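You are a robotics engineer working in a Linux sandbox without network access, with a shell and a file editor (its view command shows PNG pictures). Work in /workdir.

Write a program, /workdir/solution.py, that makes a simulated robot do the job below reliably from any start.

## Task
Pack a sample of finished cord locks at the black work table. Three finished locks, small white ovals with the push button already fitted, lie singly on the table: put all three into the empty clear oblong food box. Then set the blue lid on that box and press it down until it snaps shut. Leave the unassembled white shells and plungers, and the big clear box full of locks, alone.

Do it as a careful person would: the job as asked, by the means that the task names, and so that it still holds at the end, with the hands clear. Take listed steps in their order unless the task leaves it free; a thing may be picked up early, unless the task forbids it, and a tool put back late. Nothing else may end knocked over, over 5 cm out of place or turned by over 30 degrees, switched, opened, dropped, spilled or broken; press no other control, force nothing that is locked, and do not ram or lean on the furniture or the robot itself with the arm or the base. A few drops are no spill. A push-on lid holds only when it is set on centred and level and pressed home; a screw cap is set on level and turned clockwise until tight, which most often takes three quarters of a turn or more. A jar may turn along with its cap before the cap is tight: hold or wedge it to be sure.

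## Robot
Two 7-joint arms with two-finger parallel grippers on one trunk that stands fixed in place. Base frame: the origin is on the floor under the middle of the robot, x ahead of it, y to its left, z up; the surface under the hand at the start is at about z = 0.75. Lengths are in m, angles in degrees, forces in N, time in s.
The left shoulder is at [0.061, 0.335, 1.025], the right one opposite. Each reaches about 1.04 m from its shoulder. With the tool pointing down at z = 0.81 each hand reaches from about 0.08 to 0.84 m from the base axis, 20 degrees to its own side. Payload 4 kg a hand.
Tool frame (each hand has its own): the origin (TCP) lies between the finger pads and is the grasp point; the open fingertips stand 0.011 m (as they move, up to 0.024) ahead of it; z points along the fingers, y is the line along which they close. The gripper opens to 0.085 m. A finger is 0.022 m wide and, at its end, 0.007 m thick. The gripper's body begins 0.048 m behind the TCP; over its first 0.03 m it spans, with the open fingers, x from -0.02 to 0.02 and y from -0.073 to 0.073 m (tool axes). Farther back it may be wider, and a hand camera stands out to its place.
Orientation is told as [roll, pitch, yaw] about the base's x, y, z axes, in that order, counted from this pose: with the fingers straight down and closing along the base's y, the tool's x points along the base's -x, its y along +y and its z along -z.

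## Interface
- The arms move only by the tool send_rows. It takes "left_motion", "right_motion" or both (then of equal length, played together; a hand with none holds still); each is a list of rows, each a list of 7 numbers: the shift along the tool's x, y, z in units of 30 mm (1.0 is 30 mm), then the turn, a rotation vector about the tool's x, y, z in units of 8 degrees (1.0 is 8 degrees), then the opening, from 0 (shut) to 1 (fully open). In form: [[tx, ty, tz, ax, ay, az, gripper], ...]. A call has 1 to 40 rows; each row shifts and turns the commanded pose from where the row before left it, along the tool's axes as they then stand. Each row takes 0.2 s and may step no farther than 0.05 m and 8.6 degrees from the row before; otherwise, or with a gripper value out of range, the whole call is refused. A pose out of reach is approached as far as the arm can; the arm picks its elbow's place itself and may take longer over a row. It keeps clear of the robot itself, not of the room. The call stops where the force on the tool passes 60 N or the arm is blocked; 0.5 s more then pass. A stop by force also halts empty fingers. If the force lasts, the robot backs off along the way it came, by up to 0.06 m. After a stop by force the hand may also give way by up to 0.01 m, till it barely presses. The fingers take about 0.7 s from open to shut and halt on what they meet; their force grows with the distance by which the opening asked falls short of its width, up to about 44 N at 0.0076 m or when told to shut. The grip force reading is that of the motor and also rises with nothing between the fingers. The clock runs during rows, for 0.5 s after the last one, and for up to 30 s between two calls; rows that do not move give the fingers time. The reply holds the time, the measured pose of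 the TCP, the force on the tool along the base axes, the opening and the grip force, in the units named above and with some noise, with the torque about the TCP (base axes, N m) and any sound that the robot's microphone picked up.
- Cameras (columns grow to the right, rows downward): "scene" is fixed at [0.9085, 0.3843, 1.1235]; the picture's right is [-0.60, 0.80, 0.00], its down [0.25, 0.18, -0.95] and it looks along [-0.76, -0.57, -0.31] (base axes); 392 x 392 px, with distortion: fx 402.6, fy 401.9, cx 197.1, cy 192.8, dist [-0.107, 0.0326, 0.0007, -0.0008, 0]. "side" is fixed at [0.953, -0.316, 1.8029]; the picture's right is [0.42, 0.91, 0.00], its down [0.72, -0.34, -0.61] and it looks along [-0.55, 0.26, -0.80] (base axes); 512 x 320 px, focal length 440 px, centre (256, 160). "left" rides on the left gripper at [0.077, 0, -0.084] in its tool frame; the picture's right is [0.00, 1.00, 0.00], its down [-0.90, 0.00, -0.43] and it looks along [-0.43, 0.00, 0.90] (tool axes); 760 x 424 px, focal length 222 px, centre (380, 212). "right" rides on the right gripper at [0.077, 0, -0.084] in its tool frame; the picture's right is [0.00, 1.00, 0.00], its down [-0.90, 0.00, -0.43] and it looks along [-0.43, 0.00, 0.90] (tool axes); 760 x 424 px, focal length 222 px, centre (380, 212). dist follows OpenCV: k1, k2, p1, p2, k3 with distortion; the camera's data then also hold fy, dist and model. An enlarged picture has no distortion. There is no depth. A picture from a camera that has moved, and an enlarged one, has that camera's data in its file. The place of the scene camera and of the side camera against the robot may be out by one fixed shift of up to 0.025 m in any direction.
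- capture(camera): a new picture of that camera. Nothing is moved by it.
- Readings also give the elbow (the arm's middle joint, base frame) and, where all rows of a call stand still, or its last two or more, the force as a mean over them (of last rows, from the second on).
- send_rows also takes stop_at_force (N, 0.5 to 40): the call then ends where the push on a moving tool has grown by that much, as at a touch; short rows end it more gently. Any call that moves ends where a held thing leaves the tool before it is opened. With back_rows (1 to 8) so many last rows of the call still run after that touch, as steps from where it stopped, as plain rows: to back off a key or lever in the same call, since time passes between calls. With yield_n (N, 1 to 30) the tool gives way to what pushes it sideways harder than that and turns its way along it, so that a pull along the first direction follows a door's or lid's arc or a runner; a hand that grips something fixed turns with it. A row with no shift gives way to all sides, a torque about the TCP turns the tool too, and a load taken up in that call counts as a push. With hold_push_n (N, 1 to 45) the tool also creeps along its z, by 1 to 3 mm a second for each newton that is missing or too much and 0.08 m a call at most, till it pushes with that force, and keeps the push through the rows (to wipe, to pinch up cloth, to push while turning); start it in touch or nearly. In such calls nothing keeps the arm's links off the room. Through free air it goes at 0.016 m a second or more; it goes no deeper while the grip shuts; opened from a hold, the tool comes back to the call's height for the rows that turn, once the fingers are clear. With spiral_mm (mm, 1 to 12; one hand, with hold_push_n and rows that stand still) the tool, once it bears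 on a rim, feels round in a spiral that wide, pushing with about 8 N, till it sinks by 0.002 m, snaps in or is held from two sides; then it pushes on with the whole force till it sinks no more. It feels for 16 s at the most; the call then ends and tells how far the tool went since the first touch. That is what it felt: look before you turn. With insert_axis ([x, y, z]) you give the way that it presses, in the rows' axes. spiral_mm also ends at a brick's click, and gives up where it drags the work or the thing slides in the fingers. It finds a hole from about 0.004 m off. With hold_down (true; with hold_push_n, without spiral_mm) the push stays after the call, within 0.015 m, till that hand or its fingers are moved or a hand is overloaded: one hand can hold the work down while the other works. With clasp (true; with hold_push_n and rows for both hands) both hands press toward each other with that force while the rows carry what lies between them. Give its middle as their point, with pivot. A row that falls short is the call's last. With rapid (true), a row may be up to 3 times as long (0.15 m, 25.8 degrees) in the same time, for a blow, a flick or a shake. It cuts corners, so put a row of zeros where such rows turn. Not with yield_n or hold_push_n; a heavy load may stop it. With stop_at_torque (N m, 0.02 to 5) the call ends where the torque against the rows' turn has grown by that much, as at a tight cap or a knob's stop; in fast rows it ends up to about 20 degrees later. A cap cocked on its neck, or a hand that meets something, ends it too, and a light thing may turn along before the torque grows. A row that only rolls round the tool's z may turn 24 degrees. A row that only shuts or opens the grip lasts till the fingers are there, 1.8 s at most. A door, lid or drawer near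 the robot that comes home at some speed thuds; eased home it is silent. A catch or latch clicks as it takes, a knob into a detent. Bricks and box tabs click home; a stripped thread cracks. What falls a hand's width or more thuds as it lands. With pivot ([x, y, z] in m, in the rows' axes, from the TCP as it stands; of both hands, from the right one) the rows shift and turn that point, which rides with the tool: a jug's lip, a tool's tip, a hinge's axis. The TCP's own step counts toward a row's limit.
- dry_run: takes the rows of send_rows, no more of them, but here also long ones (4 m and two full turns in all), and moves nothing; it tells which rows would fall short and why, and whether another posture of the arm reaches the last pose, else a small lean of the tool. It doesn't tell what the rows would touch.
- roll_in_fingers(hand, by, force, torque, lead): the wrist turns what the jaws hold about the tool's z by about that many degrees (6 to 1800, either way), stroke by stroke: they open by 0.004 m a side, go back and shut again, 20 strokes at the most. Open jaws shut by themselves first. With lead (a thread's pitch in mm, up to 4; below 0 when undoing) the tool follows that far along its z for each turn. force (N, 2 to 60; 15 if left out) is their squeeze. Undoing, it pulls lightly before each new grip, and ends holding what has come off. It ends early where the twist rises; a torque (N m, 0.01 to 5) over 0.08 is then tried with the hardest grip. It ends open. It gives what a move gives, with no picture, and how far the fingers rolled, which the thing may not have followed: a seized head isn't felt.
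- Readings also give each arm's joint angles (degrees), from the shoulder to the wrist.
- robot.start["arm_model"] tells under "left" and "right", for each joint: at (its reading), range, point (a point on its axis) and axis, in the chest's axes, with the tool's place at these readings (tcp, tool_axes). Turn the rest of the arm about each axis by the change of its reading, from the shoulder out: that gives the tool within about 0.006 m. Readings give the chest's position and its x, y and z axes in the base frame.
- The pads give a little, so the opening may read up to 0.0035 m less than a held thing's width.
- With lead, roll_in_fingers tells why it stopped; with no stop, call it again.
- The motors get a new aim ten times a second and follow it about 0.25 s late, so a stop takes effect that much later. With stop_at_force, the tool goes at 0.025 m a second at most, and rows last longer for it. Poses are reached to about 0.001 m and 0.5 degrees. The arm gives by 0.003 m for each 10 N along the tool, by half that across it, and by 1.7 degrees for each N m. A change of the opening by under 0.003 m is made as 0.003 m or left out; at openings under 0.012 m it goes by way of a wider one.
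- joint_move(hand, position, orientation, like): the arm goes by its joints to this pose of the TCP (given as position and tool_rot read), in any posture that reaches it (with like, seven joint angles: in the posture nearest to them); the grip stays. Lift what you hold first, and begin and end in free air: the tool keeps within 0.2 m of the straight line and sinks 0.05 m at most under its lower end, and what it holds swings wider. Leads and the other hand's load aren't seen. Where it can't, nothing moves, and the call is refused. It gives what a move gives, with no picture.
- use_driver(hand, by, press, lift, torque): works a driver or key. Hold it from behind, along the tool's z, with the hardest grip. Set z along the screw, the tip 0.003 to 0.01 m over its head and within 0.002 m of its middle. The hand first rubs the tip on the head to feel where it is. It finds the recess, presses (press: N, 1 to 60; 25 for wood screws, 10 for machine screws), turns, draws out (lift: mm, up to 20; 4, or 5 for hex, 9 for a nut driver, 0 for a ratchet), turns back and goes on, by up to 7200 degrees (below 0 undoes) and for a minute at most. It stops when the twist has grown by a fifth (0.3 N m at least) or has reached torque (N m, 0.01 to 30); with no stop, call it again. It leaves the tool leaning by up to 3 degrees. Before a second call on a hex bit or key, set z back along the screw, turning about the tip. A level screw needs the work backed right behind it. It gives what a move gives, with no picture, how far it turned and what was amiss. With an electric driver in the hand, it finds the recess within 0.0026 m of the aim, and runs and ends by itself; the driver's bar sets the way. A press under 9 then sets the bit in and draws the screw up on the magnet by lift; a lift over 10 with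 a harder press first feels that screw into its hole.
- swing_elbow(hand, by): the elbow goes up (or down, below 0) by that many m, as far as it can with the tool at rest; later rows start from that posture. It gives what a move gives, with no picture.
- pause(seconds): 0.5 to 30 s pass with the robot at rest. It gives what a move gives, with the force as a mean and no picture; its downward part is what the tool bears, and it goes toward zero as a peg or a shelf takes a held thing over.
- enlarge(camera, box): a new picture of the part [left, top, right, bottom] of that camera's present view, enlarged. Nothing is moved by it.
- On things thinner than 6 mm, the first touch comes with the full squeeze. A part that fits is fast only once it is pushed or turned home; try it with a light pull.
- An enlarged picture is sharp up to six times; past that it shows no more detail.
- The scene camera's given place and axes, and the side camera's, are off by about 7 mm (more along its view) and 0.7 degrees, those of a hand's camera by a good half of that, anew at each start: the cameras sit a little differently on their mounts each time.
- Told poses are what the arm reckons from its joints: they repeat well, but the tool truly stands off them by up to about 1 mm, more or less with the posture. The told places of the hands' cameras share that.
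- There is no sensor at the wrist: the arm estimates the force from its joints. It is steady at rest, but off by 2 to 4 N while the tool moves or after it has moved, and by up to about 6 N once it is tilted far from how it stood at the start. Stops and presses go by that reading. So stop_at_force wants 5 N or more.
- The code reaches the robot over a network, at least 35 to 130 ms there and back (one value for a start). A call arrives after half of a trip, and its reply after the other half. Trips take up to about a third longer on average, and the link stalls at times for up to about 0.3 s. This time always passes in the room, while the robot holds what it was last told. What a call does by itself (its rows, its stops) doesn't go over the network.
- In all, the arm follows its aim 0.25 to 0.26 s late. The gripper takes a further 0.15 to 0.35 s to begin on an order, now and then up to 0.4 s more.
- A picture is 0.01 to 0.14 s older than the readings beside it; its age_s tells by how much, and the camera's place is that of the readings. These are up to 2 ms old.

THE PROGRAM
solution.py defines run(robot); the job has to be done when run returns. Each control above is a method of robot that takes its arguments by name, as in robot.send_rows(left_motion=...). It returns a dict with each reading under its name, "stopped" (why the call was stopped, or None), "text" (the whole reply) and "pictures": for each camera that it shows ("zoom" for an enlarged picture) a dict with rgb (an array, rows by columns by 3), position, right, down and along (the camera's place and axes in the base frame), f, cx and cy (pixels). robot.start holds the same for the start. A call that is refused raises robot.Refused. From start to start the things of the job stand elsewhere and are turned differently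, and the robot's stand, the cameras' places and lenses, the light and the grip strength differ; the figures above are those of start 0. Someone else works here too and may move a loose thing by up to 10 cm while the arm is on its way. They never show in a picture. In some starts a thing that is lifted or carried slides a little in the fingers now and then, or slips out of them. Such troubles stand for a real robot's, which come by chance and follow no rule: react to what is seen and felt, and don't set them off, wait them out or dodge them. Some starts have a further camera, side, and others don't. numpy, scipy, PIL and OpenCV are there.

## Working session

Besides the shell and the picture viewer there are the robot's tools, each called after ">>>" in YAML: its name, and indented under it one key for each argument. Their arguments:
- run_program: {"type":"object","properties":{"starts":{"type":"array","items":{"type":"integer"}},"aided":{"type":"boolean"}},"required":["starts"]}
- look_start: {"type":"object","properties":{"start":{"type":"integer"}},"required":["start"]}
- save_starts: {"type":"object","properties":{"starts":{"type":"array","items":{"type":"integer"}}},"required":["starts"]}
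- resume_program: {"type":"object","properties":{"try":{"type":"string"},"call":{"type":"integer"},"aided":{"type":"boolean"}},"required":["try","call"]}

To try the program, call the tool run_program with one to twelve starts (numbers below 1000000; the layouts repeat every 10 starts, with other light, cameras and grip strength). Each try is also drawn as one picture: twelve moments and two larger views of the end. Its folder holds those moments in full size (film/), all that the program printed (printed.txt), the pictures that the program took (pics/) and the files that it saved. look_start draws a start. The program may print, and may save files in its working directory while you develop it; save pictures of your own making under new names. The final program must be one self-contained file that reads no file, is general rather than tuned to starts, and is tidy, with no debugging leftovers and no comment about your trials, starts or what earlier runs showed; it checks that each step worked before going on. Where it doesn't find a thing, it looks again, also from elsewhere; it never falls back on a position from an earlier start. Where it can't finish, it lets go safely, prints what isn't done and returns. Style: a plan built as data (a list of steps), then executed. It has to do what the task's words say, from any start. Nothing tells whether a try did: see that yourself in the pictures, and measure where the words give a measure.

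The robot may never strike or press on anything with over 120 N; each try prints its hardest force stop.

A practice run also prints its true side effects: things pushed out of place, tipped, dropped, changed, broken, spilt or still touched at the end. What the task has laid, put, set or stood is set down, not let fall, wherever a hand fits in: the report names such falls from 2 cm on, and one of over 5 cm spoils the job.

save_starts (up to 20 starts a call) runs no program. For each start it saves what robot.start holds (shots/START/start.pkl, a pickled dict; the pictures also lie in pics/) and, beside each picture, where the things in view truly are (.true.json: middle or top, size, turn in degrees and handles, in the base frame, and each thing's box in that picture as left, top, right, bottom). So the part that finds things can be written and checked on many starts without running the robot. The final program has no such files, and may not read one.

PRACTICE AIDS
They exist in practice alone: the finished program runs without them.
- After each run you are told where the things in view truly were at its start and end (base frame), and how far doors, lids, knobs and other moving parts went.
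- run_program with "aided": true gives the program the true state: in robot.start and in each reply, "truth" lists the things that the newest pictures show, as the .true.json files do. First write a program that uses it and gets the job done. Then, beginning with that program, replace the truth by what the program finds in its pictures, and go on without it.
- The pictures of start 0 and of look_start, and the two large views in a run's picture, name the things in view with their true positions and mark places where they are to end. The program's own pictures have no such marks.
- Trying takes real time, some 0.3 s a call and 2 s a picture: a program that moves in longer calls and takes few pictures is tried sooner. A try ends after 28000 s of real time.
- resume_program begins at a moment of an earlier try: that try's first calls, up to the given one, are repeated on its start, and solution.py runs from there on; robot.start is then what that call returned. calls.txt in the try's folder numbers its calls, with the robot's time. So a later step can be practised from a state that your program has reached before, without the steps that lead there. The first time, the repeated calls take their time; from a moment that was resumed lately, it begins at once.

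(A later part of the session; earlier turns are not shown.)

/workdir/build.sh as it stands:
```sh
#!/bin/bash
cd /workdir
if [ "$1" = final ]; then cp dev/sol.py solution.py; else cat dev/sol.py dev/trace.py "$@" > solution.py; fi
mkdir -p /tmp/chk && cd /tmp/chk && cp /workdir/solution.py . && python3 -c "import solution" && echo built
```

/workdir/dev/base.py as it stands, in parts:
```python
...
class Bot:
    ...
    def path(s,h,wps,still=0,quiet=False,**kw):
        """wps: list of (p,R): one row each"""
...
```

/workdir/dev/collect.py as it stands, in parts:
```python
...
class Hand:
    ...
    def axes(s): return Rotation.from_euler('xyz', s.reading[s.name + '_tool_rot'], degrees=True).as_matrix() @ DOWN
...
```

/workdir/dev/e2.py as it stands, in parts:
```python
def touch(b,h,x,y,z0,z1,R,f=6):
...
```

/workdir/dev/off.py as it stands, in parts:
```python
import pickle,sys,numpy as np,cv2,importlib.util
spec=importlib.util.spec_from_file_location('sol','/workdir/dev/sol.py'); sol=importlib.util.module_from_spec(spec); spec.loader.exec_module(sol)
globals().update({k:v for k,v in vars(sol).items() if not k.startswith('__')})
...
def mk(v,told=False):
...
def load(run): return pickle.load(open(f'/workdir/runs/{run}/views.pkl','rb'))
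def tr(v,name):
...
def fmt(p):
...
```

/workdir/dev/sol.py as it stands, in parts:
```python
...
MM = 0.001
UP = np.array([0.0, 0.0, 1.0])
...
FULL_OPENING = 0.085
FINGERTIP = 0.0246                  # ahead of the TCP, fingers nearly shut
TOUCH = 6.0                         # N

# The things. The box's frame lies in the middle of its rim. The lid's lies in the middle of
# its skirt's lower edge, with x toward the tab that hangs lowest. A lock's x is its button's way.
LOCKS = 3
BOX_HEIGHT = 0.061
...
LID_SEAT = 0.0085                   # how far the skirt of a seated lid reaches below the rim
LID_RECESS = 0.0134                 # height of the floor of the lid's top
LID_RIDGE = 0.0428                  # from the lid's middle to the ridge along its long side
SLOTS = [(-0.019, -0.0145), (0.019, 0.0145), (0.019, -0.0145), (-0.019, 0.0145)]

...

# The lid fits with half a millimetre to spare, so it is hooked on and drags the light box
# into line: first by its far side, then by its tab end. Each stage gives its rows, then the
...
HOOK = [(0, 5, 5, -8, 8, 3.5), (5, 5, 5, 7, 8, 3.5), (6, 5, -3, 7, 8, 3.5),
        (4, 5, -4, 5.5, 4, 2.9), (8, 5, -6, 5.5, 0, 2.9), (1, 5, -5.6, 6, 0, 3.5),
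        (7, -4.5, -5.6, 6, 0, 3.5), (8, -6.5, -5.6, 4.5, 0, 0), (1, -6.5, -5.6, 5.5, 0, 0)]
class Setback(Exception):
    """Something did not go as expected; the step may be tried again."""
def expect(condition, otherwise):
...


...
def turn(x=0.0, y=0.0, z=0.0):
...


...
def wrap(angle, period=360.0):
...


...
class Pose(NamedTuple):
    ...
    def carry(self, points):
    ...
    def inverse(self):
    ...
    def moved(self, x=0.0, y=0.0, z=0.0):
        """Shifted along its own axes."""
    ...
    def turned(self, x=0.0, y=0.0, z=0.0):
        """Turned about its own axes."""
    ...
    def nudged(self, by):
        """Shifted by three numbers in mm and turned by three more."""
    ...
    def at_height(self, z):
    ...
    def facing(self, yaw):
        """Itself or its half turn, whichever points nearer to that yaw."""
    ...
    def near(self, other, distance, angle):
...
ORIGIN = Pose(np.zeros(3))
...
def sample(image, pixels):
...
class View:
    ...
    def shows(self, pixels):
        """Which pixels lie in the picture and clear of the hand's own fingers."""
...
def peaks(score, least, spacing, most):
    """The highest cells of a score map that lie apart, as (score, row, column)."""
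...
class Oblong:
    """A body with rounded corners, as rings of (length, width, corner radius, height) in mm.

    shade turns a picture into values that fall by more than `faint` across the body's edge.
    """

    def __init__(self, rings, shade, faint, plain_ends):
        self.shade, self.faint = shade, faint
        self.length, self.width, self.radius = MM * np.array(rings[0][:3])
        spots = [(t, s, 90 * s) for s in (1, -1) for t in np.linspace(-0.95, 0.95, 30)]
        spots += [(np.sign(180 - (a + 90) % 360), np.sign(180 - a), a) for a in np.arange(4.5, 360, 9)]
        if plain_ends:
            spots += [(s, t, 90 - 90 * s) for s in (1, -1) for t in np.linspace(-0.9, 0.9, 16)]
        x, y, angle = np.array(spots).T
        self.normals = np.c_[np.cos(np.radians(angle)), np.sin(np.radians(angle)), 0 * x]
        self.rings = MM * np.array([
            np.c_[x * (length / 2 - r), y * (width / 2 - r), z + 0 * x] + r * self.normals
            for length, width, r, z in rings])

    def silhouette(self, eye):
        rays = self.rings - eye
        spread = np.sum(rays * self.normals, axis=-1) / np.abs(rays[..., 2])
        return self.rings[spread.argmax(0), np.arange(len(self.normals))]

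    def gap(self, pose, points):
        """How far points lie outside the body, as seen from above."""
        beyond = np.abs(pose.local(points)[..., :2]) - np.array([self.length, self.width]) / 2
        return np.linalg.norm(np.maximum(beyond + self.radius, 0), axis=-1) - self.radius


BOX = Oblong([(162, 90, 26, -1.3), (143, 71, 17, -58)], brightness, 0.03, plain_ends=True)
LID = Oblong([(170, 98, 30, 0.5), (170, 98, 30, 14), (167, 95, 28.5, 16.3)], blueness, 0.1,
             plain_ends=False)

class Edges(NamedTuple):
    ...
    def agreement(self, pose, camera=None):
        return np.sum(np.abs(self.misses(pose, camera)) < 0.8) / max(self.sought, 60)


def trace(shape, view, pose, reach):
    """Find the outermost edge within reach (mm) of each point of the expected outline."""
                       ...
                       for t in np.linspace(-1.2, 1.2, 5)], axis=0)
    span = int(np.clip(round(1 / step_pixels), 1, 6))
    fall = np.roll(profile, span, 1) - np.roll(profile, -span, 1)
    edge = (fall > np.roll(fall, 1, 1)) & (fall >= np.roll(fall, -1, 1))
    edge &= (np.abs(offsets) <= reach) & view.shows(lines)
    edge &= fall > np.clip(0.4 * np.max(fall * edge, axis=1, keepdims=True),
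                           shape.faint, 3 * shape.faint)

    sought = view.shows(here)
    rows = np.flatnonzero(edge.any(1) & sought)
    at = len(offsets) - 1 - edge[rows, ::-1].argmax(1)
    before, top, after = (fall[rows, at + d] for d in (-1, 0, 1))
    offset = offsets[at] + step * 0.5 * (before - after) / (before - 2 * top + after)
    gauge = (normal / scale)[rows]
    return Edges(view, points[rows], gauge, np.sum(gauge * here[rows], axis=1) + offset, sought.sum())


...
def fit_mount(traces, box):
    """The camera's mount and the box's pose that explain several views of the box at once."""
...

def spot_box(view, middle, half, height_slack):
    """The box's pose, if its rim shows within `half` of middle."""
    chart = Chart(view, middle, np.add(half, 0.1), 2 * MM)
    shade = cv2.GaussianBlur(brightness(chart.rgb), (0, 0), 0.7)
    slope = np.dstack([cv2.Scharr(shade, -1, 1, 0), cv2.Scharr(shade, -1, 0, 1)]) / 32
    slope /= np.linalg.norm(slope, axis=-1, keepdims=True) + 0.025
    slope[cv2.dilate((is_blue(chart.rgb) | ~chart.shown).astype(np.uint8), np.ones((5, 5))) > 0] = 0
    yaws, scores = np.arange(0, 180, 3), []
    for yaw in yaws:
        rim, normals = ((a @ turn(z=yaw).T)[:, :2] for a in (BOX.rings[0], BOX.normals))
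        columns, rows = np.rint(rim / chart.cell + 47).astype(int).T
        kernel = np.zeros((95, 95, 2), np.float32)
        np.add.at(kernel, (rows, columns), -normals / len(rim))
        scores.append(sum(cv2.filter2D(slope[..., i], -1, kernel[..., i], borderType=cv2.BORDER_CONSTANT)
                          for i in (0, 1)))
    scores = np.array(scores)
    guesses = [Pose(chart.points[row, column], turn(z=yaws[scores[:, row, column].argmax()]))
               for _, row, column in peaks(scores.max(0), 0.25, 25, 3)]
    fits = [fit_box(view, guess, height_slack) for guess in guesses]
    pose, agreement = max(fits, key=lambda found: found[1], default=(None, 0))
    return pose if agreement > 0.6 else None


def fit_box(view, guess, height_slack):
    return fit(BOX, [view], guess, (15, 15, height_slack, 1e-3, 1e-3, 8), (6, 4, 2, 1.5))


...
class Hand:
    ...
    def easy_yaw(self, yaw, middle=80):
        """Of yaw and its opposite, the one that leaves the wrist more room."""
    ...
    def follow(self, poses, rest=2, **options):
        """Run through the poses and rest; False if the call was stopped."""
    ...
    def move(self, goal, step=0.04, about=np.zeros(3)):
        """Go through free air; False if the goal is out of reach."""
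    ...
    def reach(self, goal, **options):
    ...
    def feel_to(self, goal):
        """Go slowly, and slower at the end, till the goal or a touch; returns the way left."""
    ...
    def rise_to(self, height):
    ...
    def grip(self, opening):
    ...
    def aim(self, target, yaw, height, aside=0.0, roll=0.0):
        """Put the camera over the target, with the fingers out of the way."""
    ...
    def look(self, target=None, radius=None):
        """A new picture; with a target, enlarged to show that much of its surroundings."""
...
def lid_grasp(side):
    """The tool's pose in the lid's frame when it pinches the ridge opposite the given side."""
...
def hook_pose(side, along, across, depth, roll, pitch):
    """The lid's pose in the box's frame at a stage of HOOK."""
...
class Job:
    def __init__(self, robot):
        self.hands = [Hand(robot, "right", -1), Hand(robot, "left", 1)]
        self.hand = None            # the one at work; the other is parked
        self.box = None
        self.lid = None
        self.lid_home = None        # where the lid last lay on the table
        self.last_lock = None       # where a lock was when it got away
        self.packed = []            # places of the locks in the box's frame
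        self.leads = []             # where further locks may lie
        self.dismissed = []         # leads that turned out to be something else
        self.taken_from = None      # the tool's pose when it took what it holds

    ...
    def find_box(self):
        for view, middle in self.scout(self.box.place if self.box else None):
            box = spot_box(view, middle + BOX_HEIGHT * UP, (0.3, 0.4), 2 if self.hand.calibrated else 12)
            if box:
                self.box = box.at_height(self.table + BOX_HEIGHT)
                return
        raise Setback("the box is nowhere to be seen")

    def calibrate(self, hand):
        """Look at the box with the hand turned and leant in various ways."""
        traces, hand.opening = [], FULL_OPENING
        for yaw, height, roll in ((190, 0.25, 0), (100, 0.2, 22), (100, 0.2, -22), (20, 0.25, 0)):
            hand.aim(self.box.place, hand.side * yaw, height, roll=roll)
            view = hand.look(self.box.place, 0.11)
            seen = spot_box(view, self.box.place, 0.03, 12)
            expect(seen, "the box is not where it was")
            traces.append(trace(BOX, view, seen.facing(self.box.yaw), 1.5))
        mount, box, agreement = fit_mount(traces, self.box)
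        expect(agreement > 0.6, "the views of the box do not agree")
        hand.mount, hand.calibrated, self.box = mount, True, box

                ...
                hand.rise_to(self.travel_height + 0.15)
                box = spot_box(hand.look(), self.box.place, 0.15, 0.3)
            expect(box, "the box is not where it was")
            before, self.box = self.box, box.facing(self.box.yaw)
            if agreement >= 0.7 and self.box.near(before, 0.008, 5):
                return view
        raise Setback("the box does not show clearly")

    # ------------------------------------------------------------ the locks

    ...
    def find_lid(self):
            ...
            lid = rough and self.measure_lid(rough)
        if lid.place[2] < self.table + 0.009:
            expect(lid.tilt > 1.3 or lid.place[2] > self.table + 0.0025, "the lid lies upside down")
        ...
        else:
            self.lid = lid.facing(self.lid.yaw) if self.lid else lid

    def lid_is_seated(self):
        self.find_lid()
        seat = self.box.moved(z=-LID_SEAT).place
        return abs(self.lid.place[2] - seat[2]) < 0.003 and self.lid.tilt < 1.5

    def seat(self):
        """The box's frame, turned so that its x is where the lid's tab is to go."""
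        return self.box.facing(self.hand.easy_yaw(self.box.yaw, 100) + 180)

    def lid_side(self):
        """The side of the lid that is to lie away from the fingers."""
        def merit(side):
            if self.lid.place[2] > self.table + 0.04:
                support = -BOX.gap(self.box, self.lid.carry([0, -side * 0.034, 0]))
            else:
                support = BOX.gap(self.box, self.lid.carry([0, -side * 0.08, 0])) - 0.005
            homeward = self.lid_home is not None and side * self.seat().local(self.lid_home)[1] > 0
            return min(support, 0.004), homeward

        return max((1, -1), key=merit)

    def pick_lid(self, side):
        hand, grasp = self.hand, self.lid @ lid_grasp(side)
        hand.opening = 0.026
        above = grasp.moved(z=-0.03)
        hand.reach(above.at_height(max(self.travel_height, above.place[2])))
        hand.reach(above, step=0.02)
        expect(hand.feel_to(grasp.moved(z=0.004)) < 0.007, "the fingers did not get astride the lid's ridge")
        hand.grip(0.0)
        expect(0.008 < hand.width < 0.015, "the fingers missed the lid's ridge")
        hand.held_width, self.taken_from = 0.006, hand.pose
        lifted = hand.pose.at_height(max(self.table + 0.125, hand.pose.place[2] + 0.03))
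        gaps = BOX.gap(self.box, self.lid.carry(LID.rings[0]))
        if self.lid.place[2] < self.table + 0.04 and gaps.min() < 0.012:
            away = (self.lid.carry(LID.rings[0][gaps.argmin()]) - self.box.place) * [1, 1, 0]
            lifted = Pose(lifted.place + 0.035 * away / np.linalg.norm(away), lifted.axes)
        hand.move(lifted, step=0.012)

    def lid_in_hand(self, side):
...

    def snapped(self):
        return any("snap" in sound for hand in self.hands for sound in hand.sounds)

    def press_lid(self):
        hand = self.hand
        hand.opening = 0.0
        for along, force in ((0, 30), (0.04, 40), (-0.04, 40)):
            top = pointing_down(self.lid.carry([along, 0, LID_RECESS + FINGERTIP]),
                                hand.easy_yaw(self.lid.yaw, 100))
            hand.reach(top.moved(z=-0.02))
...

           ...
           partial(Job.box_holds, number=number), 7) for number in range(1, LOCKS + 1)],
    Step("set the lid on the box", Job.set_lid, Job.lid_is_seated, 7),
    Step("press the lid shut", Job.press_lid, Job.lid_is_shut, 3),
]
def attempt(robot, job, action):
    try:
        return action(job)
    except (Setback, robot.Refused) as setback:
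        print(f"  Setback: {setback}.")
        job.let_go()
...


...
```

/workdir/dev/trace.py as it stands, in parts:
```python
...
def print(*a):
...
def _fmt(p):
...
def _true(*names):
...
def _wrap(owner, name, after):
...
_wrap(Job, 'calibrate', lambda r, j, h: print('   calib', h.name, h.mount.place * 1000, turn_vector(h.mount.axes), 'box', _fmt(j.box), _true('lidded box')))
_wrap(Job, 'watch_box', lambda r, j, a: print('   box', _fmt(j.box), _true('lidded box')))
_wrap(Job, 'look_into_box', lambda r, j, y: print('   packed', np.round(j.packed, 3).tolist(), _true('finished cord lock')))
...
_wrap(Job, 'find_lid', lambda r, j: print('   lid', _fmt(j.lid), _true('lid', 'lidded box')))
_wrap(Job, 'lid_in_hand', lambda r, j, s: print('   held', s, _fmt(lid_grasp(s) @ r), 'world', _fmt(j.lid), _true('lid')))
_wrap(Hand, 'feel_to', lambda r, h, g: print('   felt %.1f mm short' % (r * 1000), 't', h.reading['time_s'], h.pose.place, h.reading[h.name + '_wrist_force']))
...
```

```bash
cd /workdir && cp dev/sol.py dev/sol_v1.py && python3 - <<'E'
s=open('dev/sol.py').read()
def rep(a,b,n=1):
    global s
    assert s.count(a)==n,(a,s.count(a))
    s=s.replace(a,b)
def between(a,b,new):
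    global s
    i=s.index(a); j=s.index(b,i)
    s=s[:i]+new+s[j:]

rep('''    shade turns a picture into values that fall by more than `faint` across the body's edge.
    """

    def __init__(self, rings, shade, faint, plain_ends):
        self.shade, self.faint = shade, faint
''','''    shade turns a picture into values that fall by more than `faint` across the body's edge;
    cover tells by its colour where something else hides the body.
    """

    def __init__(self, rings, shade, faint, plain_ends, cover=None):
        self.shade, self.faint, self.cover = shade, faint, cover
''')
between('    def gap(self, pose, points):','BOX = Oblong(','''    def outward(self, pose, points):
        """The level way to the points from the oblong that joins the corners' centres."""
        local = pose.local(points) * [1, 1, 0]
        core = [self.length / 2 - self.radius, self.width / 2 - self.radius, 0]
        return (local - np.clip(local, np.negative(core), core)) @ pose.axes.T

    def gap(self, pose, points):
        """How far points lie outside the body, as seen from above."""
        return np.linalg.norm(self.outward(pose, points), axis=-1) - self.radius


''')
rep('''BOX = Oblong([(162, 90, 26, -1.3), (143, 71, 17, -58)], brightness, 0.03, plain_ends=True)
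''','''BOX = Oblong([(162, 90, 26, -1.3), (143, 71, 17, -58)], brightness, 0.03,
             plain_ends=True, cover=is_blue)
''')
rep('max(self.sought, 60)','max(self.sought, 45)')
rep('''    sought = view.shows(here)
''','''    sought = view.shows(here)
    if shape.cover:
        sought &= ~shape.cover(sample(view.rgb, here[None])[0])
''')
between('    guesses = [Pose(chart.points[row, column]','def fit_box(','''    best, most = None, 0.6
    for _, row, column in peaks(scores.max(0), 0.25, 25, 3):
        place, yaw = chart.points[row, column], yaws[scores[:, row, column].argmax()]
        ray = (place - view.camera.place) / (view.camera.place - place)[2]
        for lower in MM * height_slack * np.array([0, 1.3, -1.3]):
            pose, agreement = fit_box(view, Pose(place + lower * ray, turn(z=yaw)), height_slack)
            if agreement > 0.9:
                return pose
            if agreement > most:
                best, most = pose, agreement
    return best


''')
rep('''# The lid fits with half''','''# The hand's (yaw, height, roll) for the views of the box that calibrate its camera, and spares.
SURVEY = [(190, 0.25, 0), (100, 0.2, 22), (100, 0.2, -22), (20, 0.25, 0), (55, 0.22, -20),
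          (145, 0.22, 20)]

# The lid fits with half''')
rep('''        self.box = None
        self.lid = None
        self.lid_home = None        # where the lid last lay on the table
''','''        self.box = None
        self.box_home = None        # where it stood at first
        self.box_lost = False
        self.lid = None
        self.missed_side = None     # of the lid, if the last pinch failed
''')
rep('''                self.box = box.at_height(self.table + BOX_HEIGHT)
                return
''','''                self.box, self.box_lost = box.at_height(self.table + BOX_HEIGHT), False
                self.box_home = self.box_home or self.box
                return
''')
between('    def calibrate(self, hand):','    # ------------------------------------------------------------ the locks','''    def expect_box(self, seen):
        self.box_lost = not seen
        expect(seen, "the box is not where it was")

    def calibrate(self, hand):
        """Look at the box with the hand turned and leant in various ways."""
        traces, hand.opening = [], FULL_OPENING
        for yaw, height, roll in SURVEY:
            if len(traces) < 4:
                hand.aim(self.box.place, hand.side * yaw, height, roll=roll)
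                view = hand.look(self.box.place, 0.11)
                seen = spot_box(view, self.box.place, 0.03, 12)
                traces += [trace(BOX, view, seen.facing(self.box.yaw), 1.5)] if seen else []
        self.expect_box(len(traces) == 4)
        mount, box, agreement = fit_mount(traces, self.box)
        self.expect_box(agreement > 0.6)
        hand.mount, hand.calibrated, self.box = mount, True, box

    def watch_box(self, approach, aside=0.0):
        """Make an approach that depends on the box's pose, till the box is seen to be there.

        If it has gone, the hand steps up, and that far aside, for a wider view.
        """
        hand = self.hand
        for _ in range(4):
            approach()
            view = hand.look(self.box.place, 0.1)
            box, agreement = fit_box(view, self.box, 0.3)
            if agreement < 0.7:
                hand.move(hand.pose.moved(y=aside, z=-0.07))
                box = spot_box(hand.look(), self.box.place, 0.15, 0.3)
            self.expect_box(box)
            before, self.box = self.box, box.facing(self.box.yaw)
            if agreement >= 0.7 and self.box.near(before, 0.008, 5):
                return view
        raise Setback("the box does not show clearly")

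''')
between('        if lid.place[2] < self.table + 0.009:','    def snapped(self):','''        self.lid = lid.facing(self.lid.yaw) if self.lid else lid
        if self.lid_on_table() and self.lid.axes[2, 0] < -0.02:     # the tab props its end up
            self.lid = self.lid.turned(z=180)

    def lid_on_table(self):
        return self.lid.place[2] < self.table + 0.009

    def lid_on_seat(self):
        return abs(self.box.local(self.lid.place)[2] + LID_SEAT) < 0.003 and self.lid.tilt < 1.5

    def lid_is_seated(self):
        self.find_lid()
        return self.lid_on_seat()

    def seat(self):
        """The box's frame, turned so that its x is where the held lid's tab is to go."""
        hand = self.hand
        return self.box.facing(hand.easy_yaw(self.box.yaw, np.clip(hand.side * hand.yaw, 70, 210)) + 180)

    def lid_side(self):
        """The side of the lid that is to lie away from the fingers."""
        def merit(side):
            points = (self.lid @ lid_grasp(side)).carry(GRIPPER)
            off_box = np.maximum(BOX.gap(self.box, points), self.box.local(points)[:, 2])
            room = min(off_box.min(), points[:, 2].min() - self.table)
            uphill = -side * self.lid.axes[2, 1] > 0.1
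            homeward = side * self.box.facing(self.lid.yaw).local(self.box_home.place)[1] < 0
            return min(room, -0.005), side != self.missed_side, min(room, 0.002), uphill, homeward

        return max((1, -1), key=merit)

    def see_lid(self, side, guess, slack):
        """The lid's pose, from a hand that is at its ridge."""
        ridge = Pose(np.array([0, -side * LID_RIDGE, LID_RECESS]))
        lid, agreement = fit(LID, [self.hand.look()], guess, slack, (14, 7, 3, 1.5), ridge)
        expect(agreement > 0.6, "the lid is not where it was")
        return lid

    def pinch_lid(self, side):
        """The ridge is low, so the fingers go right down; a lid that may rock is pressed less."""
        hand, self.missed_side = self.hand, side
        above = (self.lid @ lid_grasp(side)).moved(z=-0.04)
        hand.opening = 0.026
        hand.reach(above.at_height(max(self.travel_height, above.place[2])))
        expect(hand.feel_to(above.moved(z=0.028)) < 0.004, "something is in the way of the fingers")
        self.lid = self.see_lid(side, self.lid, (3, 3, 2, 2, 2, 2))
        for depth in (0.004, 0.005) if self.lid_on_table() else (0.002, 0.003, 0.004):
            short = hand.feel_to((self.lid @ lid_grasp(side)).moved(z=depth))
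            expect(short < depth + 0.003, "the fingers did not get astride the lid's ridge")
            hand.grip(0.0)
            if 0.008 < hand.width < 0.015:
                hand.held_width, self.taken_from, self.missed_side = 0.006, hand.pose, None
                return
            hand.grip(0.026)
        raise Setback("the fingers missed the lid's ridge")

    def bring_lid(self, goal, held, step=0.03):
        """Move the lid, whose pose in the tool's frame is `held`."""
        self.hand.reach(goal @ held.inverse(), step=step, about=held.place)

    def lift_lid(self, side):
        """Take it up level, and out from under the box's rim if it lies that close."""
        place = np.array([*self.lid.place[:2], max(self.box.place[2] + HOVER, self.lid.place[2] + 0.02)])
        outline = self.lid.carry(LID.rings[0])
        gaps = BOX.gap(self.box, outline)
        if self.lid.place[2] < self.table + 0.045 and gaps.min() < 0.012:
            away = BOX.outward(self.box, place)
            place += 0.022 * away / (np.linalg.norm(away) + 1e-9)
        self.bring_lid(Pose(place, turn(z=self.lid.yaw)), lid_grasp(side).inverse(), step=0.012)

    def hook_lid(self, side):
        """Bring the held lid over the box and hook it on; False if it was stopped by a touch."""
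        hand, held = self.hand, lid_grasp(side).inverse()
        self.watch_box(lambda: self.bring_lid(self.seat().moved(-0.035, side * 0.015, HOVER), held),
                       aside=-side * 0.12)
        held = hand.pose.inverse() @ self.see_lid(side, hand.pose @ held, (10, 1, 1.5, 5, 8, 3))
        seat = self.seat()
        start = seat @ hook_pose(side, *HOOK[0][1:])
        self.bring_lid(start.moved(z=0.012), held)
        self.bring_lid(start, held)
        stages = np.vstack([np.linspace(a[1:], b[1:], b[0] + 1)[1:] for a, b in zip(HOOK, HOOK[1:])])
        poses = [seat @ hook_pose(side, *stage) @ held.inverse() for stage in stages]
        return hand.follow(poses, rest=0, stop_at_force=TOUCH)

    def set_lid(self):
        self.find_lid()
        hand, side = self.hand, self.lid_side()
        self.pinch_lid(side)
        try:
            self.lift_lid(side)
            if not self.hook_lid(side):
                hand.rise_to(self.travel_height + 0.01)
                expect(self.hook_lid(side), "the lid caught on the rim")
            hand.grip(0.026)
        finally:
            if not hand.held_width:
                self.lid = hand.pose @ lid_grasp(side).inverse()
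        hand.rise_to(self.travel_height + 0.02)

''')
rep('''    def press_lid(self):
        hand = self.hand
''','''    def press_lid(self):
        if not self.lid_on_seat():
            self.set_lid()
            expect(self.lid_is_seated(), "the lid is not on its seat")
        hand = self.hand
''')
rep('''TOUCH = 6.0                         # N
''','''TOUCH = 6.0                         # N
GRIPPER = np.array([[i * x, j * y, z] for i in (1, -1) for j in (1, -1)     # its outermost points
                    for x, y, z in ((0.011, 0.02, 0.024), (0.015, 0.045, -0.015), (0.015, 0.059, -0.033))])
''')
rep('''SLOTS = [''','''HOVER = 0.028                       # how high over the rim the lid is carried
SLOTS = [''')
rep('Job.lid_is_seated, 7)','Job.lid_is_seated, 14)')
rep('Job.lid_is_shut, 3)','Job.lid_is_shut, 5)')
rep('''    try:
        return action(job)
''','''    try:
        if job.box_lost:
            job.find_box()
        return action(job)
''')
open('dev/sol.py','w').write(s)
t=open('dev/trace.py').read()
t=t.replace("lambda r, j, a: print('   box'","lambda r, j, a, **k: print('   box'")
i=t.index("_wrap(Job, 'lid_in_hand'"); j=t.index('\n',i)
t=t[:i]+"_wrap(Job, 'see_lid', lambda r, j, s, g, k: print('   see_lid', s, 'rel', _fmt(lid_grasp(s) @ j.hand.pose.inverse() @ r), 'world', _fmt(r), 'guess', _fmt(g), _true('lid')))"+t[j:]
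t+='''_fit = fit
def fit(shape, views, *a, **k):
    r = _fit(shape, views, *a, **k); print('     fit', 'box' if shape is BOX else 'lid', len(views), '%.2f' % r[1]); return r
'''
open('dev/trace.py','w').write(t)
E
cat > dev/t5.py <<'E'
import sys,time; sys.path.insert(0,'/workdir/dev')
from off import *
rng=np.random.default_rng(0); bad=0;n=0; t0=time.time()
for s in range(1,10):
    V=load(f'015_start{s}')
    cal=[v for v in V if np.allclose(v['told'][0],v['camera'][0]) and v['f']>260 and tr(v,'lidded box')][:8]
    for v in cal:
        o=tr(v,'lidded box'); c=np.array([*o['centre'][:2],0.811])
        for k in range(3):
            w=mk(v,True); e=rng.normal(size=6)*[4,4,0,.4,.4,.4]; e[2]=(-12,12,0)[k] if s!=5 else (-5,5,0)[k]
            w.camera=w.told@ORIGIN.nudged(e)
            b=spot_box(w,c+rng.normal(size=3)*[.005,.005,0],0.03,12); n+=1
            if b is None or abs(wrap(b.yaw-o['yaw'],180))>3 or trace(BOX,w,b,1.5).agreement(b)<0.85: bad+=1; print(s,v['hand'],v['t'],e[:3],fmt(b),o['centre'],o['yaw'], b and trace(BOX,w,b,1.5).agreement(b))
print(bad,n,(time.time()-t0)/n)
E
python3 dev/t5.py; ./build.sh
```

```text
1 left 109.9 [ -9.0006   1.5455 -12.    ] [ 0.4702 -0.0153  0.824 ] yaw 99.1 roll -0.0 pitch -0.0 [0.462, -0.02, 0.78] -81.0 0.7348484848484849
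1 left 113.9 [  4.1674   5.6091 -12.    ] None [0.462, -0.02, 0.78] -81.0 None
1 left 116.6 [ -2.12    -0.9446 -12.    ] [ 0.4685 -0.0257  0.8293] yaw 99.6 roll 0.0 pitch -0.0 [0.462, -0.02, 0.78] -81.0 0.7717391304347826
2 left 118.3 [  0.9068   4.6497 -12.    ] [0.4995 0.0043 0.8268] yaw 87.3 roll -0.0 pitch -0.0 [0.498, -0.001, 0.78] -92.0 0.7459016393442623
4 right 15.1 [  5.597    1.1729 -12.    ] None [0.423, -0.042, 0.78] 165.0 None
4 right 17.6 [-10.0654  -1.2528 -12.    ] None [0.423, -0.042, 0.78] 165.0 None
5 left 99.9 [-3.6484  1.52    5.    ] None [0.481, -0.028, 0.78] 170.0 None
5 left 99.9 [-1.9818 -7.3589  0.    ] None [0.481, -0.028, 0.78] 170.0 None
8 216 0.21329374004293372
built
```

```bash
cd /workdir && grep -h "calib" runs/015_start{1,4}/trace.txt | cut -c1-80; cat > dev/t6.py <<'E'
import sys; sys.path.insert(0,'/workdir/dev')
from off import *
_f=sol.fit_box
def fb(view,guess,h):
    r=_f(view,guess,h); print('   guess',fmt(guess),'->',fmt(r[0]),r[1]); return r
sol.fit_box=fb
for run,hand,t,e in (('015_start5','left',99.9,[-1.98,-7.36,0]),('015_start4','right',15.1,[5.6,1.2,-12]),('015_start1','left',109.9,[-9,1.5,-12])):
    v=[v for v in load(run) if v['hand']==hand and v['t']==t][0]; o=tr(v,'lidded box')
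    w=mk(v,True); w.camera=w.told@ORIGIN.nudged(np.array([*e,0,0,0]))
    print(fmt(sol.spot_box(w,np.array([*o['centre'][:2],0.811]),0.03,12)))
E
python3 dev/t6.py
```

```text
   calib right [-1.9726  2.0457  1.1636] [ 0.2533 -0.1221  0.0515] box [ 0.4614 
   calib left [-3.5712  2.7382  9.9804] [-0.0213 -0.0983 -0.065 ] box [ 0.4617 -
   calib right [-0.188   0.2349  5.7071] [ 0.2711 -0.2596 -0.379 ] box [ 0.4231 
   calib left [ 0.5264  2.142  -5.6049] [0.0447 0.2539 0.0162] box [ 0.4223 -0.0
   guess [ 0.487 -0.028  0.811] yaw 168.0 roll 0.0 pitch 0.0 -> [ 0.488  -0.0272  0.813 ] yaw 169.7 roll 0.0 pitch 0.0 0.4318181818181818
   guess [ 0.4868 -0.0256  0.7954] yaw 168.0 roll 0.0 pitch 0.0 -> [ 0.4779 -0.0271  0.7907] yaw 169.7 roll -0.0 pitch 0.0 1.0
[ 0.4779 -0.0271  0.7907] yaw 169.7 roll -0.0 pitch 0.0
   guess [ 0.457 -0.046  0.811] yaw 165.0 roll 0.0 pitch 0.0 -> [ 0.4603 -0.0453  0.8246] yaw 165.2 roll -0.0 pitch 0.0 0.5606060606060606
   guess [ 0.4585 -0.0483  0.7954] yaw 165.0 roll 0.0 pitch 0.0 -> [ 0.4518 -0.0521  0.7993] yaw 165.1 roll -0.0 pitch -0.0 0.3787878787878788
   guess [ 0.4555 -0.0437  0.8266] yaw 165.0 roll 0.0 pitch 0.0 -> [ 0.4603 -0.0453  0.8246] yaw 165.2 roll -0.0 pitch 0.0 0.5606060606060606
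   guess [ 0.393 -0.062  0.811] yaw 81.0 roll 0.0 pitch 0.0 -> [ 0.389  -0.0623  0.8111] yaw 75.6 roll 0.0 pitch 0.0 0.3821138211382114
   guess [ 0.3898 -0.0655  0.7954] yaw 81.0 roll 0.0 pitch 0.0 -> [ 0.3861 -0.0606  0.8031] yaw 75.5 roll -0.0 pitch 0.0 0.3333333333333333
   guess [ 0.3962 -0.0585  0.8266] yaw 81.0 roll 0.0 pitch 0.0 -> [ 0.3972 -0.0532  0.8271] yaw 75.3 roll 0.0 pitch 0.0 0.17355371900826447
   guess [0.407 0.002 0.811] yaw 72.0 roll 0.0 pitch 0.0 -> [0.4088 0.0034 0.8176] yaw 74.7 roll -0.0 pitch -0.0 0.43157894736842106
   guess [0.4048 0.0033 0.7954] yaw 72.0 roll 0.0 pitch 0.0 -> [0.4023 0.0001 0.8035] yaw 74.8 roll -0.0 pitch -0.0 0.39
   guess [0.4092 0.0007 0.8266] yaw 72.0 roll 0.0 pitch 0.0 -> [0.4121 0.0051 0.8251] yaw 74.7 roll -0.0 pitch -0.0 0.43956043956043955
None
   guess [ 0.472 -0.018  0.811] yaw 99.0 roll 0.0 pitch 0.0 -> [ 0.4714 -0.0124  0.8312] yaw 99.0 roll -0.0 pitch -0.0 1.0
[ 0.4714 -0.0124  0.8312] yaw 99.0 roll -0.0 pitch -0.0
```

```bash
cd /workdir && python3 - <<'E'
s=open('dev/sol.py').read()
def rep(a,b,n=1):
    global s
    assert s.count(a)==n,(a,s.count(a))
    s=s.replace(a,b)
def between(a,b,new):
    global s
    i=s.index(a); j=s.index(b,i)
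    s=s[:i]+new+s[j:]
rep('''def spot_box(view, middle, half, height_slack):
    """The box's pose, if its rim shows within `half` of middle."""
''','''def guess_boxes(view, middle, half):
    """Poses within `half` of middle at which something like the box's rim shows."""
''')
between('    best, most = None, 0.6\n','def fit_box(','''    return [Pose(chart.points[row, column], turn(z=yaws[scores[:, row, column].argmax()]))
            for _, row, column in peaks(scores.max(0), 0.25, 25, 3)]


def spot_box(view, middle, half, height_slack):
    """The box's pose, or None; its rim may seem some height_slack (mm) higher or lower."""
    best, most = None, 0.6
    for lift in (0, 1.2, -1.2):
        for guess in guess_boxes(view, middle + lift * height_slack * MM * UP, half):
            pose, agreement = fit_box(view, guess, height_slack)
            if agreement > 0.9:
                return pose
            if agreement > most:
                best, most = pose, agreement
    return best


''')
open('dev/sol.py','w').write(s)
E
python3 dev/t5.py; ./build.sh
```

```text
1 left 116.6 [ -2.12    -0.9446 -12.    ] [ 0.4701 -0.0349  0.8292] yaw 99.6 roll -0.0 pitch -0.0 [0.462, -0.02, 0.78] -81.0 0.8155339805825242
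1 216 0.24018165248411674
built
```

>>> run_program:
  starts: [2,5,8,9,3,0]
  aided: true

```text
start 2: the program ran to its end; ended at 241 s after 122 calls; force stops 0; side effects: none; picture: runs/023_start2/film.png
truly, at the start (base frame, m): finished cord lock middle [0.63, 0.13, 0.754], turned 90.0 degrees; lidded box middle [0.498, -0.001, 0.78], turned -92.0 degrees; finished cord lock middle [0.49, -0.13, 0.754], turned 90.0 degrees; finished cord lock middle [0.41, -0.11, 0.754], turned 90.0 degrees; cord lock button middle [0.417, -0.11, 0.754], slid to -0.0 (shut 0.0, open 0.004); cord lock button middle [0.497, -0.13, 0.754], slid to -0.0 (shut 0.0, open 0.004); lid middle [0.51, 0.22, 0.763], turned 90.0 degrees; bench scale tare button middle [0.634, -0.085, 0.769], slid to -0.0 (shut 0.0, open 0.002); parts scoop middle [0.698, -0.162, 0.771], turned 180.0 degrees; bench scale middle [0.72, -0.03, 0.759], turned -90.0 degrees; cord lock button middle [0.637, 0.13, 0.754], slid to -0.0 (shut 0.0, open 0.004); spring stock bag middle [0.672, -0.345, 0.761]
truly, at the end (base frame, m): finished cord lock middle [0.468, -0.011, 0.758], turned -91.0 degrees; lidded box middle [0.484, 0.009, 0.78], turned -92.0 degrees; finished cord lock middle [0.469, 0.028, 0.758], turned 179.0 degrees; finished cord lock middle [0.498, -0.012, 0.758], turned 103.0 degrees; shell stock bag middle [0.669, -0.452, 0.766]
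truly, parts that move: cord lock button slides from 0 (shut) to 4 (open) mm: -0 at the start, -0 to 3.5 on the way, -0 at the end; bench scale tare button slides from 0 (shut) to 2 (open) mm: -0 at the start, -0 to -0 on the way, -0 at the end; work lamp switch slides from 0 (shut) to 2 (open) mm: -0 at the start, -0 to -0 on the way, -0 at the end
  Setback: it slipped out of the fingers.
Done: the locks are in the box and its lid has snapped shut.

start 5: the program ran to its end; ended at 192 s after 100 calls; force stops 0; side effects: none; picture: runs/023_start5/film.png
truly, at the start (base frame, m): finished cord lock middle [0.63, 0.08, 0.754], turned 90.0 degrees; lidded box middle [0.485, -0.029, 0.78], turned 170.0 degrees; finished cord lock middle [0.49, -0.18, 0.754], turned 90.0 degrees; finished cord lock middle [0.41, -0.16, 0.754], turned 90.0 degrees; cord lock button middle [0.497, -0.18, 0.754], slid to -0.0 (shut 0.0, open 0.004); cord lock button middle [0.417, -0.16, 0.754], slid to -0.0 (shut 0.0, open 0.004); bench scale tare button middle [0.634, -0.135, 0.769], slid to -0.0 (shut 0.0, open 0.002); parts scoop middle [0.698, -0.212, 0.771], turned -180.0 degrees; lid middle [0.51, 0.171, 0.763], turned 90.0 degrees; spring stock bag middle [0.672, -0.395, 0.761]; bench scale middle [0.72, -0.08, 0.759], turned -90.0 degrees; shell stock bag middle [0.669, -0.501, 0.766]; cord lock button middle [0.637, 0.08, 0.754], slid to -0.0 (shut 0.0, open 0.004); clear cup middle [0.805, -0.415, 0.785], turned 90.0 degrees
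truly, at the end (base frame, m): finished cord lock middle [0.49, -0.053, 0.758], turned -176.0 degrees; lidded box middle [0.475, -0.035, 0.78], turned 169.0 degrees; finished cord lock middle [0.454, -0.044, 0.758], turned -12.0 degrees; finished cord lock middle [0.496, -0.023, 0.758], turned -24.0 degrees; spring stock bag middle [0.672, -0.395, 0.761]
truly, parts that move: cord lock button slides from 0 (shut) to 4 (open) mm: -0 at the start, -0 to -0 on the way, -0 at the end; bench scale tare button slides from 0 (shut) to 2 (open) mm: -0 at the start, -0 to -0 on the way, -0 at the end; work lamp switch slides from 0 (shut) to 2 (open) mm: -0 at the start, -0 to -0 on the way, -0 at the end
Done: the locks are in the box and its lid has snapped shut.

start 8: the program ran to its end; ended at 196 s after 100 calls; force stops 0; side effects: none; picture: runs/023_start8/film.png
truly, at the start (base frame, m): finished cord lock middle [0.63, 0.08, 0.754], turned 90.0 degrees; lidded box middle [0.508, -0.061, 0.78], turned 166.0 degrees; finished cord lock middle [0.49, -0.18, 0.754], turned 90.0 degrees; finished cord lock middle [0.41, -0.16, 0.754], turned 90.0 degrees; cord lock button middle [0.497, -0.18, 0.754], slid to -0.0 (shut 0.0, open 0.004); cord lock button middle [0.417, -0.16, 0.754], slid to -0.0 (shut 0.0, open 0.004); lid middle [0.51, 0.171, 0.763], turned 90.0 degrees; bench scale tare button middle [0.634, -0.135, 0.769], slid to -0.0 (shut 0.0, open 0.002); parts scoop middle [0.698, -0.212, 0.771], turned -180.0 degrees; spring stock bag middle [0.672, -0.395, 0.761]; cord lock button middle [0.637, 0.08, 0.754], slid to -0.0 (shut 0.0, open 0.004); bench scale middle [0.72, -0.08, 0.759], turned -90.0 degrees; shell stock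 bag middle [0.669, -0.501, 0.766]; clear cup middle [0.805, -0.415, 0.785], turned 90.0 degrees
truly, at the end (base frame, m): finished cord lock middle [0.513, -0.087, 0.758], turned 165.0 degrees; lidded box middle [0.5, -0.067, 0.78], turned 166.0 degrees; finished cord lock middle [0.472, -0.074, 0.758], turned -25.0 degrees; finished cord lock middle [0.522, -0.056, 0.758], turned -18.0 degrees; spring stock bag middle [0.672, -0.395, 0.761]
truly, parts that move: cord lock button slides from 0 (shut) to 4 (open) mm: -0 at the start, -0 to -0 on the way, -0 at the end; bench scale tare button slides from 0 (shut) to 2 (open) mm: -0 at the start, -0 to -0 on the way, -0 at the end; work lamp switch slides from 0 (shut) to 2 (open) mm: -0 at the start, -0 to -0 on the way, -0 at the end
Done: the locks are in the box and its lid has snapped shut.

start 9: the program ran to its end; ended at 188 s after 100 calls; force stops 0; side effects: none; picture: runs/023_start9/film.png
truly, at the start (base frame, m): finished cord lock middle [0.58, 0.13, 0.754], turned 90.0 degrees; lidded box middle [0.334, 0.009, 0.78], turned 25.0 degrees; finished cord lock middle [0.44, -0.13, 0.754], turned 90.0 degrees; finished cord lock middle [0.36, -0.11, 0.754], turned 90.0 degrees; lid middle [0.46, 0.221, 0.763], turned 90.0 degrees; cord lock button middle [0.447, -0.13, 0.754], slid to -0.0 (shut 0.0, open 0.004); cord lock button middle [0.367, -0.11, 0.754], slid to -0.0 (shut 0.0, open 0.004); bench scale tare button middle [0.584, -0.085, 0.769], slid to -0.0 (shut 0.0, open 0.002); cord lock button middle [0.587, 0.13, 0.754], slid to -0.0 (shut 0.0, open 0.004); parts scoop middle [0.648, -0.162, 0.771], turned -180.0 degrees; spring stock bag middle [0.622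, -0.345, 0.761]; bench scale middle [0.67, -0.03, 0.759], turned -90.0 degrees
truly, at the end (base frame, m): finished cord lock middle [0.367, -0.001, 0.758], turned -150.0 degrees; lidded box middle [0.344, 0.006, 0.78], turned 25.0 degrees; finished cord lock middle [0.355, 0.029, 0.758], turned 25.0 degrees; finished cord lock middle [0.33, -0.016, 0.758], turned 25.0 degrees; shell stock bag middle [0.619, -0.451, 0.766]; spring stock bag middle [0.622, -0.345, 0.761]; scorched reject shell middle [0.565, -0.62, 0.754], turned 125.0 degrees; plastic tub middle [0.655, -0.55, 0.793], turned 90.0 degrees
truly, parts that move: cord lock button slides from 0 (shut) to 4 (open) mm: -0 at the start, -0 to -0 on the way, -0 at the end; bench scale tare button slides from 0 (shut) to 2 (open) mm: -0 at the start, -0 to -0 on the way, -0 at the end; work lamp switch slides from 0 (shut) to 2 (open) mm: -0 at the start, -0 to -0 on the way, -0 at the end
Done: the locks are in the box and its lid has snapped shut.

start 3: the program ran to its end; ended at 213 s after 101 calls; force stops 0; side effects: none; picture: runs/023_start3/film.png
truly, at the start (base frame, m): finished cord lock middle [0.63, 0.08, 0.754], turned 90.0 degrees; lidded box middle [0.541, -0.047, 0.78], turned -95.0 degrees; finished cord lock middle [0.49, -0.18, 0.754], turned 90.0 degrees; finished cord lock middle [0.41, -0.16, 0.754], turned 90.0 degrees; lid middle [0.51, 0.17, 0.763], turned 90.0 degrees; cord lock button middle [0.637, 0.08, 0.754], slid to -0.0 (shut 0.0, open 0.004); cord lock button middle [0.417, -0.16, 0.754], slid to -0.0 (shut 0.0, open 0.004); cord lock button middle [0.497, -0.18, 0.754], slid to -0.0 (shut 0.0, open 0.004); bench scale tare button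 middle [0.634, -0.135, 0.769], slid to -0.0 (shut 0.0, open 0.002)
truly, at the end (base frame, m): finished cord lock middle [0.535, -0.054, 0.758], turned -94.0 degrees; lidded box middle [0.55, -0.038, 0.78], turned -95.0 degrees; finished cord lock middle [0.54, -0.015, 0.758], turned 85.0 degrees; finished cord lock middle [0.563, -0.058, 0.758], turned 85.0 degrees; spring stock bag middle [0.672, -0.395, 0.761]
truly, parts that move: cord lock button slides from 0 (shut) to 4 (open) mm: -0 at the start, -0 to -0 on the way, -0 at the end; bench scale tare button slides from 0 (shut) to 2 (open) mm: -0 at the start, -0 to -0 on the way, -0 at the end; work lamp switch slides from 0 (shut) to 2 (open) mm: -0 at the start, -0 to -0 on the way, -0 at the end
Done: the locks are in the box and its lid has snapped shut.

start 0: the program ran to its end; ended at 200 s after 101 calls; force stops 0; side effects: none; picture: runs/023_start0/film.png
truly, at the start (base frame, m): finished cord lock middle [0.58, 0.03, 0.754], turned 90.0 degrees; lidded box middle [0.381, -0.09, 0.78], turned -170.0 degrees; finished cord lock middle [0.44, -0.23, 0.754], turned 90.0 degrees; finished cord lock middle [0.36, -0.21, 0.754], turned 90.0 degrees; cord lock button middle [0.447, -0.23, 0.754], slid to -0.0 (shut 0.0, open 0.004); bench scale tare button middle [0.584, -0.185, 0.769], slid to -0.0 (shut 0.0, open 0.002); cord lock button middle [0.367, -0.21, 0.754], slid to -0.0 (shut 0.0, open 0.004); parts scoop middle [0.648, -0.262, 0.771], turned -180.0 degrees; lid middle [0.46, 0.121, 0.763], turned 90.0 degrees; spring stock bag middle [0.622, -0.445, 0.761]; bench scale middle [0.67, -0.13, 0.759], turned -90.0 degrees; cord lock button middle [0.587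, 0.03, 0.754], slid to -0.0 (shut 0.0, open 0.004); shell stock bag middle [0.619, -0.551, 0.766]; clear cup middle [0.755, -0.465, 0.785], turned 90.0 degrees; purple cord bag middle [0.826, -0.317, 0.785]; long lilac cord middle [0.826, -0.314, 0.782]
truly, at the end (base frame, m): finished cord lock middle [0.414, -0.11, 0.758], turned -172.0 degrees; lidded box middle [0.39, -0.095, 0.78], turned -171.0 degrees; finished cord lock middle [0.405, -0.077, 0.758], turned 9.0 degrees; finished cord lock middle [0.37, -0.112, 0.758], turned 8.0 degrees; lid middle [0.39, -0.095, 0.809], turned 9.0 degrees; spring stock bag middle [0.622, -0.445, 0.761]; shell stock bag middle [0.619, -0.551, 0.766]; bench scale tare button middle [0.584, -0.185, 0.769], slid to -0.0 (shut 0.0, open 0.002)
truly, parts that move: cord lock button slides from 0 (shut) to 4 (open) mm: -0 at the start, -0 to -0 on the way, -0 at the end; bench scale tare button slides from 0 (shut) to 2 (open) mm: -0 at the start, -0 to -0 on the way, -0 at the end; work lamp switch slides from 0 (shut) to 2 (open) mm: -0 at the start, -0 to -0 on the way, -0 at the end
Done: the locks are in the box and its lid has snapped shut.
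```

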